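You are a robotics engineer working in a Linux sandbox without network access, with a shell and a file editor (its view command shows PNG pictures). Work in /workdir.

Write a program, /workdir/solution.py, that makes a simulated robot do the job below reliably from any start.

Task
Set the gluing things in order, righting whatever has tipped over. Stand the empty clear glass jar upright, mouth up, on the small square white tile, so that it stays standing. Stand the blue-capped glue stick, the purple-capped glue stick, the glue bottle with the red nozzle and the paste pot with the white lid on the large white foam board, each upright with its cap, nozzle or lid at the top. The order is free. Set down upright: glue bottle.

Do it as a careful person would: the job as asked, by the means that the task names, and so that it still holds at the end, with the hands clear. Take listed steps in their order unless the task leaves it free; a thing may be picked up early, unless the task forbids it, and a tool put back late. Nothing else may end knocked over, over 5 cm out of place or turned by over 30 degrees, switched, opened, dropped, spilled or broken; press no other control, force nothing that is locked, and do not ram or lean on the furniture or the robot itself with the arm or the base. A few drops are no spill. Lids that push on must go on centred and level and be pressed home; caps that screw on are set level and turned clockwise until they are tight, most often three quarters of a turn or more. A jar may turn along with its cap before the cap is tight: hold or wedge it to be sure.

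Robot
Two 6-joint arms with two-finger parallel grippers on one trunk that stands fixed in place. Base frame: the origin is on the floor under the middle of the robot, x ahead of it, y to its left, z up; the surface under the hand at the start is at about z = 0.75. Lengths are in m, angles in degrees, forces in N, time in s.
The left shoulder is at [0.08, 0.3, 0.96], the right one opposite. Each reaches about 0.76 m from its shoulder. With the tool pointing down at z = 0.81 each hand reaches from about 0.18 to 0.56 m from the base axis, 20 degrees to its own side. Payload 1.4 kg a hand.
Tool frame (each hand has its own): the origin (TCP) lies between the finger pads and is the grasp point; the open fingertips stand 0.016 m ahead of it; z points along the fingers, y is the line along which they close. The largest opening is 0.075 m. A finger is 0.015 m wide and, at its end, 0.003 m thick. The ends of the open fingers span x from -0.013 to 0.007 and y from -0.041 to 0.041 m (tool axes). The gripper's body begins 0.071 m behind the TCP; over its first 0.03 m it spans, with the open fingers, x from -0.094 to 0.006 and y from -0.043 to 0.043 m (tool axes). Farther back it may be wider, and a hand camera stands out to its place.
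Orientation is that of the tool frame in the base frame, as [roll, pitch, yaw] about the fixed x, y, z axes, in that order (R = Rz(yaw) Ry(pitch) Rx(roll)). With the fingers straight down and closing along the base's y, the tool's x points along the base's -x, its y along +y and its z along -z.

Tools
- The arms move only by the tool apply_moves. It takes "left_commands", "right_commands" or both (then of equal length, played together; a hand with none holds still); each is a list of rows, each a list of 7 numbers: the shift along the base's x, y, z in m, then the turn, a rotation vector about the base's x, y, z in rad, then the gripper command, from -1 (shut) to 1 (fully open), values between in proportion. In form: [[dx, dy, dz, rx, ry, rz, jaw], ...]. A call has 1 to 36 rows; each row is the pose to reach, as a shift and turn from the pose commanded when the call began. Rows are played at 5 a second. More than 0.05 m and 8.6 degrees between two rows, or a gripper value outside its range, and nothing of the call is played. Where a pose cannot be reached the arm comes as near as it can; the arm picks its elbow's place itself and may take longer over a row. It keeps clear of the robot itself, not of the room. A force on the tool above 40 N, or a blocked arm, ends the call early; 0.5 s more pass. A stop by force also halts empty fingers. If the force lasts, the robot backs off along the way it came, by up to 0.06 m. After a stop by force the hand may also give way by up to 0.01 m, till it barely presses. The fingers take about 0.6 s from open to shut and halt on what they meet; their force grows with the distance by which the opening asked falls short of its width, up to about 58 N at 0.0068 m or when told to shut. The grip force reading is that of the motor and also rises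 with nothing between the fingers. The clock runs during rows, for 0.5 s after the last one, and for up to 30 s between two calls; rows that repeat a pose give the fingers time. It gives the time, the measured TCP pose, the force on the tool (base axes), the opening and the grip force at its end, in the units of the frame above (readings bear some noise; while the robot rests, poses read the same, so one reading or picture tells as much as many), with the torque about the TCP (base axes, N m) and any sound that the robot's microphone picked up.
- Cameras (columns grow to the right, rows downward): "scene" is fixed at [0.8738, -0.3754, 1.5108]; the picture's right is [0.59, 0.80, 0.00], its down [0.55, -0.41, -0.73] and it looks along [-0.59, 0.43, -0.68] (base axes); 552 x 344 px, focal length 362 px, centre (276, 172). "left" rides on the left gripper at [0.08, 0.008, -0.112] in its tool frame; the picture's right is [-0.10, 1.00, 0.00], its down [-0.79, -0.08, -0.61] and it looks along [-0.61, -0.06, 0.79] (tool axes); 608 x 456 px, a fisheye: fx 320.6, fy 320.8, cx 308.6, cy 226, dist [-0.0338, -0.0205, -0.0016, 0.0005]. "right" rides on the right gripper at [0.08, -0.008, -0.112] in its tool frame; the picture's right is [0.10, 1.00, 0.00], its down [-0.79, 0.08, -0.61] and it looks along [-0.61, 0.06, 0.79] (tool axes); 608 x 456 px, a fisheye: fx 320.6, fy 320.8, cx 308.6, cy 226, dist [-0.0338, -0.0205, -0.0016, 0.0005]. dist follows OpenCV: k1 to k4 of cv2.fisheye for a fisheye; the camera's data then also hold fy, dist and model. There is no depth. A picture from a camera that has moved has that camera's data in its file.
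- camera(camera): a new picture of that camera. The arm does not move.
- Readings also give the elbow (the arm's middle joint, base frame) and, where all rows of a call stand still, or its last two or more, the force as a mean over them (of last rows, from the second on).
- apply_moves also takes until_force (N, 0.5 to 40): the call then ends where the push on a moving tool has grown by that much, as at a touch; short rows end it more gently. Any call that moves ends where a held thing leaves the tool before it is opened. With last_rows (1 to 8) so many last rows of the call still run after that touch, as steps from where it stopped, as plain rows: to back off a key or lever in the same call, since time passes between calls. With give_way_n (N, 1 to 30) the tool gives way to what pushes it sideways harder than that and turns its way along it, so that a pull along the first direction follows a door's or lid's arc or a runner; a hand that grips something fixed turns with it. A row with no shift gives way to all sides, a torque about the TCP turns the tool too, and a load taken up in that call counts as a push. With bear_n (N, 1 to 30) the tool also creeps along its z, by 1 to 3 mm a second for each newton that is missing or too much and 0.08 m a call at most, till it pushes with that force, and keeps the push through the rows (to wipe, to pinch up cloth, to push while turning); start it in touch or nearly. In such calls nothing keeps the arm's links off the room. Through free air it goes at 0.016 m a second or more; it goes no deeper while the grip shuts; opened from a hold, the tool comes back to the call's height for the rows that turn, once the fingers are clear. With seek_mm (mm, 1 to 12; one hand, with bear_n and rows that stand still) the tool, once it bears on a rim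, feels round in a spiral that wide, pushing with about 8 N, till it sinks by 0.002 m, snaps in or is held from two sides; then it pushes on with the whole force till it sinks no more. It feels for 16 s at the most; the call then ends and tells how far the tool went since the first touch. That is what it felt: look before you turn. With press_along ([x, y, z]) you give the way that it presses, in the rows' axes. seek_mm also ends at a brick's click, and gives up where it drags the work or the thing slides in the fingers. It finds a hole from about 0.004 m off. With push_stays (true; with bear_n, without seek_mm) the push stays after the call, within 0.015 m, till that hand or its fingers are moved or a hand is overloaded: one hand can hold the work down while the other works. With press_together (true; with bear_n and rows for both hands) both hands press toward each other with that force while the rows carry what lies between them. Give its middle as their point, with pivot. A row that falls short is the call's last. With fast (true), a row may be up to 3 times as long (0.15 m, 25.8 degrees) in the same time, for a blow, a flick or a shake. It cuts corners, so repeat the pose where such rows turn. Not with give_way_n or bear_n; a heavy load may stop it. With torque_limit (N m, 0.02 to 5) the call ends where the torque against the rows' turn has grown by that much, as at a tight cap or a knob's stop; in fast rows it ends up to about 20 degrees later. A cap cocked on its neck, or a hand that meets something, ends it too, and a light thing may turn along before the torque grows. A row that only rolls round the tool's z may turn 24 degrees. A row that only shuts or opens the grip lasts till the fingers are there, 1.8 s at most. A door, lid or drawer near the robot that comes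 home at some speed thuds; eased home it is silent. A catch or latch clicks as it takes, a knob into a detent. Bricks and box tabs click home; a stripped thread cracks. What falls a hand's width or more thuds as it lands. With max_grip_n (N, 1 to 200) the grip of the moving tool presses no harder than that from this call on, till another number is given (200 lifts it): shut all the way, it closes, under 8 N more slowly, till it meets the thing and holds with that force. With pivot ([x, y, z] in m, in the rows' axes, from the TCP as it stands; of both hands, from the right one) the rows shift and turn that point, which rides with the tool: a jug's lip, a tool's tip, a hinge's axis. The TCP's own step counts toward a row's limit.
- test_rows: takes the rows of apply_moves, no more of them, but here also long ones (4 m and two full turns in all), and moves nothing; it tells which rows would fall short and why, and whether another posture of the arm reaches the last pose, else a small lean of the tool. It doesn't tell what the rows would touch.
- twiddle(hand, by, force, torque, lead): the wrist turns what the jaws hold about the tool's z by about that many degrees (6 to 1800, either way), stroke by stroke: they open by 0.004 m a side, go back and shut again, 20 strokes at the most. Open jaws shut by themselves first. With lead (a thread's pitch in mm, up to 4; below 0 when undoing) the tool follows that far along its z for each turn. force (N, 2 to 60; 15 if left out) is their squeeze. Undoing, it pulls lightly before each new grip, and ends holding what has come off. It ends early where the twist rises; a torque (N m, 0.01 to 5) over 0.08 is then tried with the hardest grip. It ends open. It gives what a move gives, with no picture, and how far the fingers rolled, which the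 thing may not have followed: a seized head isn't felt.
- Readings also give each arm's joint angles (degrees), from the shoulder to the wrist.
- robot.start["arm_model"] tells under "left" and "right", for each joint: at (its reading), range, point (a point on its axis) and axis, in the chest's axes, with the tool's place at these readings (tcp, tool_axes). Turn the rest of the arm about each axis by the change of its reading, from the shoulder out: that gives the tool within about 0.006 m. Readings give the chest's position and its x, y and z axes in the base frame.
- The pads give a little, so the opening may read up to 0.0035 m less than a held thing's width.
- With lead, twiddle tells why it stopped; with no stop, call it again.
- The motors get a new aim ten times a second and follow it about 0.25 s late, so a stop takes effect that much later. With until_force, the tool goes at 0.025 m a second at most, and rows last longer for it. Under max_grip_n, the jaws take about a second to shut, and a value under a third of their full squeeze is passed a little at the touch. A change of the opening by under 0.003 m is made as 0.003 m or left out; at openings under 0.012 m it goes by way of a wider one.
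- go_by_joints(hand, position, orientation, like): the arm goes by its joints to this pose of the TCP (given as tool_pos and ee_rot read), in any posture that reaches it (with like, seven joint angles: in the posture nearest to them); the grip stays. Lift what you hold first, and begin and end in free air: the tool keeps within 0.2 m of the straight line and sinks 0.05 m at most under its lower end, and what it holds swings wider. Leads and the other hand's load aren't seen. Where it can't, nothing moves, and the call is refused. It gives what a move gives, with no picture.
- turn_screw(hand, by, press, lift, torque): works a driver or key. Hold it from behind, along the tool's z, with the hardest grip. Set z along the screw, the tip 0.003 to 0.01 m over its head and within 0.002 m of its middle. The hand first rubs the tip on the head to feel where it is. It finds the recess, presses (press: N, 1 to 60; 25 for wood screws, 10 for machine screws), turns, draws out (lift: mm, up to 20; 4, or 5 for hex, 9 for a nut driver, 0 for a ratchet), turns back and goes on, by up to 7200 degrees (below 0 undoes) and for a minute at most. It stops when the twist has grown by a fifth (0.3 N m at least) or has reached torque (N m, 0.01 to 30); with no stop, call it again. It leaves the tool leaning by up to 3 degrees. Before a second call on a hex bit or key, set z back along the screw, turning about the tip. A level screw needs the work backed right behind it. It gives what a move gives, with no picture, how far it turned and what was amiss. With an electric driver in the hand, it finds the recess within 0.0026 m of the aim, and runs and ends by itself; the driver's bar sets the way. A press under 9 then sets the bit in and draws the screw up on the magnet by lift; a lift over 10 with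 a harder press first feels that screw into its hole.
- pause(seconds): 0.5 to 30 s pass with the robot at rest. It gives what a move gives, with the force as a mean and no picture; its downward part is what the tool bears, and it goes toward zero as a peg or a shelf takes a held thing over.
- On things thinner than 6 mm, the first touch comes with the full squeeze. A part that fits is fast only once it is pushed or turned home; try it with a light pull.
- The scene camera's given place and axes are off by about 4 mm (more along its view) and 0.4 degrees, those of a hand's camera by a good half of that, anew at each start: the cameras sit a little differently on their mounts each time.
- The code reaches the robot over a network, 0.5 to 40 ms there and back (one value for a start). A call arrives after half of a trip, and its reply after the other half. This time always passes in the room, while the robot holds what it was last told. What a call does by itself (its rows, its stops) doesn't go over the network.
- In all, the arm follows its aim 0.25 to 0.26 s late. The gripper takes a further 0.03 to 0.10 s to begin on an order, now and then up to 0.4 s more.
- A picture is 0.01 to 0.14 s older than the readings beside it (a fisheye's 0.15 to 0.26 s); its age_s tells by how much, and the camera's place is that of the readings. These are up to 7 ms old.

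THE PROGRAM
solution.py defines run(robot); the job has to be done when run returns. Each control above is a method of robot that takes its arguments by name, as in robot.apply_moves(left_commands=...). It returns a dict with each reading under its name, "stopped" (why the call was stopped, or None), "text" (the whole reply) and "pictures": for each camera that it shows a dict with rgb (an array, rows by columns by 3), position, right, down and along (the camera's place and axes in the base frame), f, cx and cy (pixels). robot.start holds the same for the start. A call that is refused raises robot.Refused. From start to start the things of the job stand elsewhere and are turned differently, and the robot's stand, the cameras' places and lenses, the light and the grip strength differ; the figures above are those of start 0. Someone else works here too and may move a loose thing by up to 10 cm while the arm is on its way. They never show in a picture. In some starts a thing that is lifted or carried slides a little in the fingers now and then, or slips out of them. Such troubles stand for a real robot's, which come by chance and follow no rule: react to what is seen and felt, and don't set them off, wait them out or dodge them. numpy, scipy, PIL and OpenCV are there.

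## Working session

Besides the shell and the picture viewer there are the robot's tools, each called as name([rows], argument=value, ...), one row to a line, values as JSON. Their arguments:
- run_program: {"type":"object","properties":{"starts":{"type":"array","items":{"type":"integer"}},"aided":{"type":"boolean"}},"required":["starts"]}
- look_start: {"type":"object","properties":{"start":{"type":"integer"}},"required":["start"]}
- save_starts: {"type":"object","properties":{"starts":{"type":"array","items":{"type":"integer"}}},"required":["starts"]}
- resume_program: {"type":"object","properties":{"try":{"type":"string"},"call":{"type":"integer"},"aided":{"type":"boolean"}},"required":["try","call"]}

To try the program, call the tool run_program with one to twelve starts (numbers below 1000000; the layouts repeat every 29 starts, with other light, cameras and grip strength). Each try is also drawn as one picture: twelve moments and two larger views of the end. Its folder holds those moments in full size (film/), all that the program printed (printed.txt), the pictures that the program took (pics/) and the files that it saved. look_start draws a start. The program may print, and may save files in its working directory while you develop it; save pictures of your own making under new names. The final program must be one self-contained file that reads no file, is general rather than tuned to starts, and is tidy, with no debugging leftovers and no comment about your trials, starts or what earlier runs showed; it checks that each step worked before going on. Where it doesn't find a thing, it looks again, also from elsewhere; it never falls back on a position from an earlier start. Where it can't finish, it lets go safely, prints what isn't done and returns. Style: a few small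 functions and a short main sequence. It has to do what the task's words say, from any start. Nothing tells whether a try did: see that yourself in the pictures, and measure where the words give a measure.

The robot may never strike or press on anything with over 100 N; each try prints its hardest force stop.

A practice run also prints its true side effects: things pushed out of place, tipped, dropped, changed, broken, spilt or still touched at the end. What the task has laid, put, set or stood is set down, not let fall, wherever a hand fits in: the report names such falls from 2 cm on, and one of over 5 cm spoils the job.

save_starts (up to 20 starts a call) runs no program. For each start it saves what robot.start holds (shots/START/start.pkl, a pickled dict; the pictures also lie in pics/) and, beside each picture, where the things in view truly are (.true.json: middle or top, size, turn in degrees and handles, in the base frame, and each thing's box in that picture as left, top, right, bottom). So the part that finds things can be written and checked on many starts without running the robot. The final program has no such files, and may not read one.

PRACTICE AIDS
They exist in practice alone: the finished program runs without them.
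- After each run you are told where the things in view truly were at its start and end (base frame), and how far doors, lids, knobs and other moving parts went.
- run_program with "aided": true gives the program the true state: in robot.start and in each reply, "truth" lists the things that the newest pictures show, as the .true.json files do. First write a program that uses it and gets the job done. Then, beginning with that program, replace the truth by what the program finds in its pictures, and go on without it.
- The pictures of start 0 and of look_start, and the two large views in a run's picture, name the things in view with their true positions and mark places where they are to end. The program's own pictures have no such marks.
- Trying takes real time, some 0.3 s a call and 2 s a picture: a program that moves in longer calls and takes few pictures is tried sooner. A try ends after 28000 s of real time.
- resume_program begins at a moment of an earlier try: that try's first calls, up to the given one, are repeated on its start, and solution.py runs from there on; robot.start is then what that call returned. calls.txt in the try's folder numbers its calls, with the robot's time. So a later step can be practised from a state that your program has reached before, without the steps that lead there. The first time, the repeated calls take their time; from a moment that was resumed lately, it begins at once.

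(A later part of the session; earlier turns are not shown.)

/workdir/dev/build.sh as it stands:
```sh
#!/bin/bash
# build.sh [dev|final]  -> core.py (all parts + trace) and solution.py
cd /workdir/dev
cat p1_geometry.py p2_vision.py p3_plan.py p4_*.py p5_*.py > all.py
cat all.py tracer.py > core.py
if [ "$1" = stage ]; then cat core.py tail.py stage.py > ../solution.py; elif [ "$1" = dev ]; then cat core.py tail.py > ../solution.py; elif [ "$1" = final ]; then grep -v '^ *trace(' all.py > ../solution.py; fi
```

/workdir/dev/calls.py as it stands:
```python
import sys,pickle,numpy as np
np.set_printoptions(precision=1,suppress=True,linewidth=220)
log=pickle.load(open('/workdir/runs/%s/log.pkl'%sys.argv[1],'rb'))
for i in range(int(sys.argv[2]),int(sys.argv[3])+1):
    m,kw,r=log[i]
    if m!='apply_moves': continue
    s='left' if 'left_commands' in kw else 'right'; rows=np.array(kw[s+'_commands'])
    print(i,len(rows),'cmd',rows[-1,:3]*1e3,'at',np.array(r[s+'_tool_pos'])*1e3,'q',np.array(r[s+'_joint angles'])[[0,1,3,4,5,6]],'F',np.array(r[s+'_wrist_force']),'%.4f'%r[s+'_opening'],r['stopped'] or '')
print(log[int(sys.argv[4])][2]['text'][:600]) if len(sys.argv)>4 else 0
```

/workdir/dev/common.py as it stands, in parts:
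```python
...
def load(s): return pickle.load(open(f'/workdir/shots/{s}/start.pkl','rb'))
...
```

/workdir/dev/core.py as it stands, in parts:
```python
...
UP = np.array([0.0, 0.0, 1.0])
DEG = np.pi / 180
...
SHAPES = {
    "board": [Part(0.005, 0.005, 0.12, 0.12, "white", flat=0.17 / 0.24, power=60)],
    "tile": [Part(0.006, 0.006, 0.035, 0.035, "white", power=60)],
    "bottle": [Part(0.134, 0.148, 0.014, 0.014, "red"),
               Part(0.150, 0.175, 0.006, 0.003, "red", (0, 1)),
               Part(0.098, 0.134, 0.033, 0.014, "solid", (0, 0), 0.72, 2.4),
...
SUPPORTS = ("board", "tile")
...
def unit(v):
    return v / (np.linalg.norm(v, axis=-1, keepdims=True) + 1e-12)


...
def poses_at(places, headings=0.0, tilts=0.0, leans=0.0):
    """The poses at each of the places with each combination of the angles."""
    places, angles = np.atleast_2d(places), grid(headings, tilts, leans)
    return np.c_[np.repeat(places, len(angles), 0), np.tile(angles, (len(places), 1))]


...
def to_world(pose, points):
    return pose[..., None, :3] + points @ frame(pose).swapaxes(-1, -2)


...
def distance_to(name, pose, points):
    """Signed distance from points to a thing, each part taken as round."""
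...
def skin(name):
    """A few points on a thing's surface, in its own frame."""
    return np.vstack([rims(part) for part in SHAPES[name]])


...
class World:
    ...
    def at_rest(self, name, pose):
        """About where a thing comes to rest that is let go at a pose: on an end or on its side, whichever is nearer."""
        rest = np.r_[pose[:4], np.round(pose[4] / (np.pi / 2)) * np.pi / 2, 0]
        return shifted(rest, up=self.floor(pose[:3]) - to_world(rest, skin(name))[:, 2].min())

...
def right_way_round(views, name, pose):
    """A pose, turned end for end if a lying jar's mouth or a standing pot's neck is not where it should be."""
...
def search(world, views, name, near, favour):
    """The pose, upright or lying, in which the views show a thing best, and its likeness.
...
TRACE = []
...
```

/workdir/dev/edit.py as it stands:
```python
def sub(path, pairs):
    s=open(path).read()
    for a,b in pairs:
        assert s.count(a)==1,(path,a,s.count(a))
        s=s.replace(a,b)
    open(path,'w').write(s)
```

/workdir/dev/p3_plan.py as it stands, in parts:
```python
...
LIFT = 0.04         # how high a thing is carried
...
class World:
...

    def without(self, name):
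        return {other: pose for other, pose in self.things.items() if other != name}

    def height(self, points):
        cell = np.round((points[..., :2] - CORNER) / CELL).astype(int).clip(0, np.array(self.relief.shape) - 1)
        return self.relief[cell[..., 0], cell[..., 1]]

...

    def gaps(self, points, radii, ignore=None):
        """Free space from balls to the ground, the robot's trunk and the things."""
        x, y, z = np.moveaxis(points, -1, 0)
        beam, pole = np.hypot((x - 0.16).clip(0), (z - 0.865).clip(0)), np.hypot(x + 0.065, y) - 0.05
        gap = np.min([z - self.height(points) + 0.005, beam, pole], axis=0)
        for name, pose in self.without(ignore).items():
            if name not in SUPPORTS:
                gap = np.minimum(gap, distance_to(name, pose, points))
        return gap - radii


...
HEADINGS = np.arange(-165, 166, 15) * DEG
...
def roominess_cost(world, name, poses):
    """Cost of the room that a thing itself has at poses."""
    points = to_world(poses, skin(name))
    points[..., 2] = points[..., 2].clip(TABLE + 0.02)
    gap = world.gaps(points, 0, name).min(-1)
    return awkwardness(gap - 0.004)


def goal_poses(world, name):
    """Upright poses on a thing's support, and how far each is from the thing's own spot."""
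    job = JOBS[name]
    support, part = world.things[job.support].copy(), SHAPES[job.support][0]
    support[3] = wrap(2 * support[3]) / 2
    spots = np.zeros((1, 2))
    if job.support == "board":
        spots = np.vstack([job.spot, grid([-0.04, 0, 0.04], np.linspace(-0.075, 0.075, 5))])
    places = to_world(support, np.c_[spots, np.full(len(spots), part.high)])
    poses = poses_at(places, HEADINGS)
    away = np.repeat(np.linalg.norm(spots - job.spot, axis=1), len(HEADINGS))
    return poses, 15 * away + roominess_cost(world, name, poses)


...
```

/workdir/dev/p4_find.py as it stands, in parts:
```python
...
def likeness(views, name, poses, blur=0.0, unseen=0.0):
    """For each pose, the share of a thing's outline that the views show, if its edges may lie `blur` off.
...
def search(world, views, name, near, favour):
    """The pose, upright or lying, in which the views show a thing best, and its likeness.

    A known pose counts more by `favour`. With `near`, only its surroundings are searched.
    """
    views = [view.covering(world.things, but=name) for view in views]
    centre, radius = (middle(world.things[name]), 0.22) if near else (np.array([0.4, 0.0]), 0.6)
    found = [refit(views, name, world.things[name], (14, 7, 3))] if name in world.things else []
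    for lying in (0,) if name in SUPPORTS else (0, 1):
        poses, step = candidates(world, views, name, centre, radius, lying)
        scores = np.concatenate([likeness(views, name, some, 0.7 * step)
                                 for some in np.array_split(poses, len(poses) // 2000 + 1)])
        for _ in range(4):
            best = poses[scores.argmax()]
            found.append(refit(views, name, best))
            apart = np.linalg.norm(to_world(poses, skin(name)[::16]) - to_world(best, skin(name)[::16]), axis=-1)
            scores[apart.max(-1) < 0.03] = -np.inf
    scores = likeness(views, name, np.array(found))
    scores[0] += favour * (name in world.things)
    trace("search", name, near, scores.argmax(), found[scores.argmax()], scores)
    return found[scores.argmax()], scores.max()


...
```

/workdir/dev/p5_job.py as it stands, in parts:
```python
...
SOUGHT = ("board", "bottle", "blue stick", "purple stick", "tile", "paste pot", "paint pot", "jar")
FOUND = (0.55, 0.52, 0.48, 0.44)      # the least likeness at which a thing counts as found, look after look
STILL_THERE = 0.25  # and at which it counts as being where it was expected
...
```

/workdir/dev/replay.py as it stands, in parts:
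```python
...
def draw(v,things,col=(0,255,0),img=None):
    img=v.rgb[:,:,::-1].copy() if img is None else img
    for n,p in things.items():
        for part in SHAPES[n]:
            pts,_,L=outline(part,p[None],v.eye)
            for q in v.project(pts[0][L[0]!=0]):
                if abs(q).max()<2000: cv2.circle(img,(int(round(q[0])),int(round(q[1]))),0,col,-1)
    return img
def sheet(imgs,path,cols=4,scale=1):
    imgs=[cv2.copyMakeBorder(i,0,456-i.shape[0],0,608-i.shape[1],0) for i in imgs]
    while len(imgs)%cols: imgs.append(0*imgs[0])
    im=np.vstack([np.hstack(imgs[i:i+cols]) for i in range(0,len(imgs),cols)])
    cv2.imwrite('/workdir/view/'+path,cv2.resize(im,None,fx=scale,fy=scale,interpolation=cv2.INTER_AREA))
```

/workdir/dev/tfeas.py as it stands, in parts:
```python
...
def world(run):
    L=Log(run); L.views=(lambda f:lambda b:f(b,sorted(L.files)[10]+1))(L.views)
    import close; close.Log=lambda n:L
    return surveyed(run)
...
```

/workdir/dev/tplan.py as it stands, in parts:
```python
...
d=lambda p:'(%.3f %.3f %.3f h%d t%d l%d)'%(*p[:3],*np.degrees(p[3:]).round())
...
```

```bash
cd /workdir/dev; cat story.py | head -30; python story.py 017_start2 270 305 | cut -c1-220 | grep -v settle; python calls.py 017_start2 288 302 | cut -c1-250
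```

```text
"""story.py RUN [from [to]] : trace merged with changes of the truth"""
import sys,pickle,numpy as np
d='/workdir/runs/'+sys.argv[1]; log=pickle.load(open(d+'/log.pkl','rb')); lo=int(sys.argv[2]) if len(sys.argv)>2 else 0; hi=int(sys.argv[3]) if len(sys.argv)>3 else 1e9
tr={}
for l in open(d+'/trace.txt'):
    i,_,s=l.rstrip().partition(' ')
    if i.isdigit(): tr.setdefault(int(i),[]).append(s)
last={}
for i,(m,kw,r) in enumerate(log):
    for t in r.get('truth') or []:
        n=t['name']
        if n in('rinsing jar','drip tile','white glue bottle','foam base board','glue stick','paste pot','paint pot') and 'centre' in t:
            v=np.r_[t['centre'],t.get('tilt',0)/1e3]; L=last.setdefault(n,[])
            if not any(abs(v-u).max()<0.0009 for u in L):
                if n=='glue stick': L.append(v)
                else: L[:]=[v]
                if lo<=i<=hi and i>0: print(i,'      TRUE',n,t['centre'],'yaw',t['yaw'],'tilt',t.get('tilt'),'foot',t['foot_top_z'][0])
    if lo<=i<=hi:
        for s in tr.get(i,[]): print(i,s[:175])
270       TRUE white glue bottle [0.604, 0.063, 0.838] yaw -174.0 tilt 5 foot 0.749
270 STOP stopped in row 5 (left hand): the held thing left the tool; the commanded pose is now the measured one
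272       TRUE white glue bottle [0.597, 0.062, 0.887] yaw -173.0 tilt 3 foot 0.798
273       TRUE rinsing jar [0.628, 0.45, 0.783] yaw -102.0 tilt 90 foot 0.737
273       TRUE white glue bottle [0.578, 0.157, 0.771] yaw -168.0 tilt 90 foot 0.748
273 TROUBLE stopped in row 5 (left hand): the held thing left the tool; the commanded pose is now the measured one
274       TRUE rinsing jar [0.642, 0.514, 0.783] yaw -103.0 tilt 90 foot 0.744
293 search bottle True 6 (0.5944 0.0710 0.7738 h102.4 t90.0 l0) [0.16 0.12 0.12 0.12 0.09 0.79 0.8  0.71 0.41]
293 plan jar left 12.21 (0.5982 0.2524 0.7830 h1.3 t155.0 l-5) (0.4574 0.3997 0.7830 h105.0 t155.0 l0)
296 search jar True 0 (0.5463 0.2467 0.7830 h4.8 t90.0 l0) [ 0.55  0.5   0.08 -0.07  0.13  0.3   0.01  0.43  0.51]
298 sight jar (0.5482 0.2513 0.7830 h1.3 t90.0 l-5) (0.5426 0.2503 0.7836 h2.1 t90.0 l-5) 0.1608
299 TROUBLE the jar is not seen in its place
290 14 cmd [  26.8 -171.9    1.6] at [ 455.9 -208.2 1023. ] q [  3.8  12.   86.2  55.7  56.2 -47.9] F [-0.2  0.6 -0.4] 0.0749 
293 36 cmd [-177.7 -358.6    0.1] at [ 280.3 -565.2 1024. ] q [-53.    2.9  92.6  60.3  78.8 -21.8] F [-2.1  4.8 -2.1] 0.0749 
294 26 cmd [ 289.2 -320.4 -171.6] at [565.1 256.4 858.6] q [ 3.2 39.5 81.4 30.1 86.2  6.1] F [-6.2  1.3  0. ] 0.0749 
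299 2 cmd [ 0.3  1.3 -1.1] at [565.3 257.5 858.5] q [ 3.  39.7 81.1 30.4 86.1  5.8] F [-5.6  0.2  0.2] 0.0749 
300 26 cmd [-288.1  318.   171.3] at [ 277.4  573.6 1025.2] q [-54.    2.6  93.   58.8  78.9 -23.6] F [-1.3 -3.3 -3.2] 0.0749 
```

```bash
cd /workdir/dev; cat > tpot3.py <<'E'
from replay import *
core.TRACE_TO=lambda s:None; np.set_printoptions(precision=1,suppress=True,linewidth=220); n='paste pot'
for f in sorted(glob.glob('/tmp/pot_*'))[int(sys.argv[1])::2]:
    w,g,t=pickle.load(open(f,'rb'))
    if 0.1<abs(t[4])<3: continue
    p,s=search(w,g,n,True,0); TRACE.clear(); q=right_way_round(g,n,p)
    print(f[9:-4].ljust(16),'t%3.0f'%(t[4]/DEG),d(p),'%.2f'%s,TRACE[-1],d(q),flush=True)
E
python tpot3.py 0 > /tmp/o0 & python tpot3.py 1 > /tmp/o1; wait; cat /tmp/o0 /tmp/o1 | sort
```

```text
014_start16_6    t  0 (0.391 -0.065 0.750 h7 t0 l0) 1.03 mouth 0.4956 (0.391 -0.065 0.750 h7 t0 l0)
014_start19_6    t  0 (0.391 0.019 0.750 h-15 t0 l0) 1.09 mouth 0.5456 (0.391 0.019 0.750 h-15 t0 l0)
015_start26_219  t  0 (0.468 0.120 0.750 h-2 t0 l0) 1.04 mouth 0.3244 (0.468 0.120 0.750 h-2 t0 l0)
015_start26_435  t  0 (0.401 -0.131 0.755 h-4 t0 l0) 0.71 mouth 0.3783 (0.401 -0.131 0.755 h-4 t0 l0)
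015_start26_6    t  0 (0.440 0.075 0.750 h-16 t0 l0) 0.97 mouth 0.3954 (0.440 0.075 0.750 h-16 t0 l0)
016_start23_158  t  0 (0.376 0.109 0.750 h-6 t0 l0) 0.95 mouth 0.4191 (0.376 0.109 0.750 h-6 t0 l0)
016_start23_394  t  0 (0.394 0.040 0.781 h288 t90 l0) 0.47 mouth 0 (0.394 0.040 0.781 h288 t90 l0)
016_start23_6    t  0 (0.389 0.166 0.750 h-11 t0 l0) 1.01 mouth 0.2519 (0.389 0.166 0.750 h-11 t0 l0)
017_start16_190  t  0 (0.393 -0.029 0.750 h5 t0 l0) 0.92 mouth 0.4059 (0.393 -0.029 0.750 h5 t0 l0)
017_start16_392  t  0 (0.345 -0.278 0.755 h0 t0 l0) 0.59 mouth 0.2481 (0.345 -0.278 0.755 h0 t0 l0)
017_start16_6    t  0 (0.391 -0.065 0.750 h8 t0 l0) 1.02 mouth 0.4908 (0.391 -0.065 0.750 h8 t0 l0)
017_start19_6    t  0 (0.390 0.019 0.750 h6 t0 l0) 1.09 mouth 0.4707 (0.390 0.019 0.750 h6 t0 l0)
017_start9_469   t180 (0.376 -0.013 0.750 h-2 t0 l0) 0.85 mouth -0.4064 (0.376 -0.013 0.803 h-2 t180 l0)
017_start9_546   t180 (0.361 -0.015 0.750 h-2 t0 l0) 0.88 mouth -0.4651 (0.361 -0.015 0.803 h-2 t180 l0)
017_start9_6     t  0 (0.341 -0.004 0.750 h-14 t0 l0) 1.05 mouth 0.4684 (0.341 -0.004 0.750 h-14 t0 l0)
017_start9_638   t180 (0.293 -0.244 0.755 h-4 t0 l0) 0.29 mouth -0.3291 (0.293 -0.244 0.808 h-4 t180 l0)
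```

```bash
cd /workdir/dev; cat tfeas.py | head -20; (for r in 016_start2 016_start5 016_start9 015_start21; do timeout 250 python tload.py $r 3; done) > /tmp/o0 2>&1 & (for r in 016_start12 016_start23 015_start27 015_start28; do timeout 250 python tload.py $r 3; done) > /tmp/o1 2>&1; wait; cat /tmp/o0 /tmp/o1 | cut -c1-220
```

```text
"""plans in logged worlds: the jar as it lies, and things fallen at random"""
from close import *
def world(run):
    L=Log(run); L.views=(lambda f:lambda b:f(b,sorted(L.files)[10]+1))(L.views)
    import close; close.Log=lambda n:L
    return surveyed(run)
def chain(w,arms,n):
    out=[]
    for k in range(3):
        p=plan_move(w,arms,n); out.append(p)
        if p.cost>=BLOCKED: break
        w.things[n]=p.target
        if p.final: break
    return out
if __name__=='__main__':
  run=sys.argv[1]; L,b,views=world(run); w=b.world; rng=np.random.default_rng(int(run.split('start')[1])); th0=dict(w.things)
  for n in list(JOBS)[:4]: chain(w,b.arms,n)
  done=dict(w.things); P=chain(w,b.arms,'jar')
  print(run,'jar',[(p.arm.side[0],round(p.cost,1),d(p.target),round(p.tilt/DEG)) for p in P])
  if len(sys.argv)>2:
016_start2 {'moves': 17} highest carry [47. 47.]
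016_start5 {'moves': 17} highest carry [47. 47.]
016_start9 {'moves': 18} highest carry [47. 47.]
015_start21 {'moves': 18} highest carry [47. 47.]
016_start12 {'moves': 17} highest carry [47. 47.]
016_start23 {'moves': 17} highest carry [47. 47.]
015_start27 {'moves': 17} highest carry [47. 47.]
015_start28 0  | purple stick 0 no hand can get at the purple stick
015_start28 2 jar(0.577 0.253 0.783 h116 t90 l0) | purple stick 0 no hand can get at the purple stick
015_start28 {'moves': 15, 'no hand can get at the purple stick': 2} highest carry [47. 47.]
```

```bash
cd /workdir/dev; cat > tpot4.py <<'E'
from replay import *
core.TRACE_TO=print; np.set_printoptions(precision=2,suppress=True,linewidth=220); n='paste pot'
w,g,t=pickle.load(open('/tmp/pot_016_start23_394.pkl','rb')); print(d(t),[(v.i,v.arm and v.arm.side) for v in g]); print({k:d(v) for k,v in w.things.items()})
p,s=search(w,g,n,True,0)
w.things[n]=w.at_rest(n,t); p,s=search(w,g,n,True,0); right_way_round(g,n,p)
sheet([draw(v,{n:p}) for v in g[:4]],'c.png',2,1)
E
python tpot4.py; grep -n "search paste" ../runs/016_start23/trace.txt | cut -c1-200
```

```text
(0.346 -0.053 0.755 h24 t0 l0) [(394, None), (397, 'left'), (401, 'left'), (404, 'left'), (408, 'left'), (413, 'left'), (418, 'right'), (422, 'right'), (427, 'right')]
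{'jar': '(0.341 0.407 0.756 h86 t0 l0)', 'tile': '(0.338 0.405 0.750 h-66 t0 l0)', 'bottle': '(0.377 0.035 0.755 h-38 t0 l0)', 'board': '(0.381 -0.035 0.750 h1 t0 l0)', 'paint pot': '(0.428 0.389 0.750 h-4 t0 l0)', 'blue stick': '(0.416 -0.110 0.755 h-71 t0 l0)', 'purple stick': '(0.430 0.006 0.755 h-68 t0 l0)', 'paste pot': '(0.396 -0.023 0.750 h0 t0 l0)'}
search paste pot True 5 (0.3942 0.0405 0.7810 h288.3 t90.0 l0) [0.02 0.44 0.15 0.18 0.11 0.47 0.33 0.13 0.15]
search paste pot True 6 (0.3952 0.0407 0.7810 h286.9 t90.0 l0) [0.39 0.42 0.16 0.15 0.11 0.2  0.48 0.06 0.43]
mouth 0
6:49 search paste pot False 0 (0.3891 0.1656 0.7500 h-11.6 t0.0 l-0) [1.01 0.26 0.22 0.09 0.49 0.21 0.21 0.3 ]
77:135 search paste pot True 0 (0.3890 0.1649 0.7500 h-9.3 t0.0 l-0) [0.71 0.31 0.17 0.19 0.41 0.45 0.3  0.39 0.38]
94:181 search paste pot True 0 (0.3766 0.1094 0.7500 h-65.9 t0.0 l-0) [1.1  0.96 0.17 0.12 0.17 0.48 0.42 0.24 0.45]
96:185 search paste pot True 0 (0.3749 0.1100 0.7500 h-55.4 t-0.0 l-0) [0.74 0.35 0.36 0.21 0.1  0.45 0.16 0.48 0.38]
254:428 search paste pot True 0 (0.3474 -0.0469 0.7550 h-46.4 t-0.0 l-0) [0.6  0.16 0.42 0.15 0.13 0.21 0.47 0.1  0.2 ]
```

View /workdir/view/c.png

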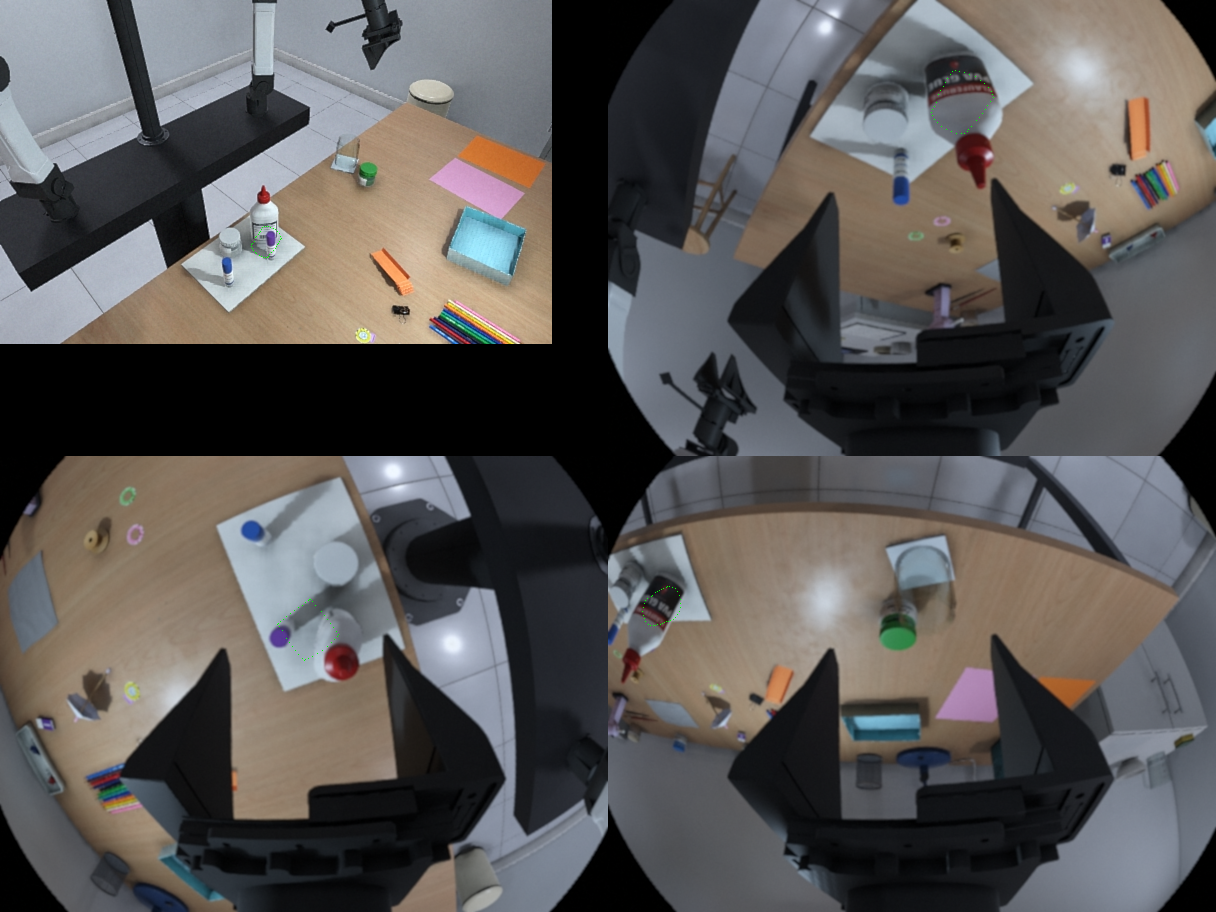

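```bash
cd /workdir/runs; for r in 013* 015* 016*; do echo -n "$r "; grep "search paste" $r/trace.txt | tail -n 1 | sed 's/.*l-\?0)//' | cut -c1-100; done
```

```text
013_start1  [0.59 0.44 0.13 0.15 0.09 0.23 0.34 0.15 0.22]
013_start10  [0.65 0.51 0.15 0.14 0.13 0.34 0.23 0.19 0.2 ]
013_start11  [0.67 0.52 0.16 0.1  0.14 0.43 0.3  0.23 0.18]
013_start13  [0.72 0.57 0.07 0.14 0.13 0.33 0.32 0.15 0.26]
013_start14  [0.64 0.49 0.22 0.15 0.12 0.27 0.28 0.28 0.16]
013_start15  [0.6  0.46 0.16 0.08 0.13 0.38 0.33 0.28 0.13]
015_start20  [0.65 0.19 0.51 0.3  0.04 0.18 0.08 0.07 0.13]
015_start21  [0.7  0.57 0.18 0.14 0.14 0.2  0.22 0.12 0.17]
015_start22  [0.61 0.47 0.11 0.17 0.1  0.18 0.15 0.13 0.01]
015_start24  [0.61 0.47 0.11 0.08 0.2  0.19 0.1  0.17 0.2 ]
015_start25  [0.59 0.41 0.09 0.09 0.09 0.05 0.17 0.13 0.2 ]
015_start26  [0.84 0.69 0.15 0.09 0.11 0.14 0.24 0.12 0.05]
015_start27  [0.67 0.53 0.11 0.18 0.18 0.14 0.12 0.03 0.18]
015_start28  [0.66 0.5  0.06 0.07 0.17 0.02 0.18 0.16 0.2 ]
016_start12  [0.71 0.55 0.22 0.17 0.19 0.13 0.25 0.2  0.11]
016_start2  [0.79 0.64 0.2  0.08 0.05 0.14 0.22 0.15 0.18]
016_start23  [0.6  0.16 0.42 0.15 0.13 0.21 0.47 0.1  0.2 ]
016_start3  [0.76 0.6  0.21 0.09 0.12 0.14 0.2  0.05 0.19]
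016_start4  [0.77 0.61 0.05 0.25 0.1  0.21 0.26 0.12 0.17]
016_start5  [0.78 0.64 0.04 0.03 0.08 0.28 0.03 0.1  0.13]
016_start8  [ 0.71  0.57  0.13  0.16  0.14  0.25  0.07  0.12 -0.04]
016_start9  [0.67 0.53 0.21 0.09 0.04 0.2  0.13 0.23 0.22]
```

```bash
cd /workdir/dev; mkdir -p old/ctx9; cp p[1-5]_*.py old/ctx9/; cat > /tmp/e1.py <<'E'
from edit import sub
sub('p3_plan.py',[
('''    def gaps(self, points, radii, ignore=None):
        """Free space from balls to the ground, the robot's trunk and the things."""
        x, y, z = np.moveaxis(points, -1, 0)
        beam, pole = np.hypot((x - 0.16).clip(0), (z - 0.865).clip(0)), np.hypot(x + 0.065, y) - 0.05
        gap = np.min([z - self.height(points) + 0.005, beam, pole], axis=0)
        for name, pose in self.without(ignore).items():
            if name not in SUPPORTS:
                gap = np.minimum(gap, distance_to(name, pose, points))
        return gap - radii
''','''    def distances(self, points, ignore):
        """Signed distances from points to the nearest thing."""
        nearest = np.ones(points.shape[:-1])
        for name, pose in self.things.items():
            if name not in (ignore, *SUPPORTS):
                nearest = np.minimum(nearest, distance_to(name, pose, points))
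        return nearest

    def gaps(self, points, radii, ignore=None):
        """Free space from balls to the ground, the robot's trunk and the things."""
        x, y, z = np.moveaxis(points, -1, 0)
        beam, pole = np.hypot((x - 0.16).clip(0), (z - 0.865).clip(0)), np.hypot(x + 0.065, y) - 0.05
        return np.min([z - self.height(points) + 0.005, beam, pole, self.distances(points, ignore)], axis=0) - radii
'''),
('''    def without(self, name):
        return {other: pose for other, pose in self.things.items() if other != name}

''',''),
('''    """Upright poses on a thing's support, and how far each is from the thing's own spot."""''',
 '''    """Upright poses on a thing's support, and their costs: least near its own spot, with room and a free way in."""'''),
('''    poses = poses_at(places, HEADINGS)
    away = np.repeat(np.linalg.norm(spots - job.spot, axis=1), len(HEADINGS))
    return poses, 15 * away + roominess_cost(world, name, poses)
''','''    ways_in = LIFT * UP + np.linspace(places, places + 0.12 * unit(world.things[name][:3] - places), 8)
    barred = world.distances(ways_in, name).min(0) < SHAPES[name][-1].foot
    poses, costs = poses_at(places, HEADINGS), 15 * np.linalg.norm(spots - job.spot, axis=1) + 2 * barred
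    return poses, np.repeat(costs, len(HEADINGS)) + roominess_cost(world, name, poses)
'''),
])
sub('p4_find.py',[
('''    scores = likeness(views, name, np.array(found))
    scores[0]''','''    found = np.array(found)
    inside_another = world.distances(to_world(found, skin(name)), name).min(-1) < -0.012
    scores = likeness(views, name, found) - 0.25 * inside_another
    scores[0]'''),
])
sub('p5_job.py',[('FOUND = (0.55, 0.52, 0.48, 0.44)','FOUND = (0.55, 0.52, 0.48, 0.33)')])
E
PYTHONPATH=. python /tmp/e1.py; grep -n "without(" p*.py; ./build.sh dev; python tpot4.py | tail -n 3; (for r in 016_start2 016_start5; do timeout 250 python tload.py $r 2; done) > /tmp/o0 2>&1 & (for r in 016_start12 016_start23; do timeout 250 python tload.py $r 2; done) > /tmp/o1 2>&1; wait; cat /tmp/o0 /tmp/o1 | cut -c1-220
```

```text
search paste pot True 1 (0.3472 -0.0467 0.7550 h12.1 t0.0 l-0) [ 0.02  0.44  0.15 -0.07  0.11  0.22  0.08 -0.12 -0.1 ]
search paste pot True 1 (0.3473 -0.0467 0.7550 h-10.7 t-0.0 l-0) [ 0.39  0.42  0.16 -0.1   0.11 -0.05  0.23 -0.19  0.18]
mouth 0.3534
016_start2 {'moves': 12} highest carry [47. 47.]
016_start5 {'moves': 12} highest carry [47. 47.]
016_start12 {'moves': 12} highest carry [47. 47.]
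016_start23 {'moves': 12} highest carry [47. 47.]
```

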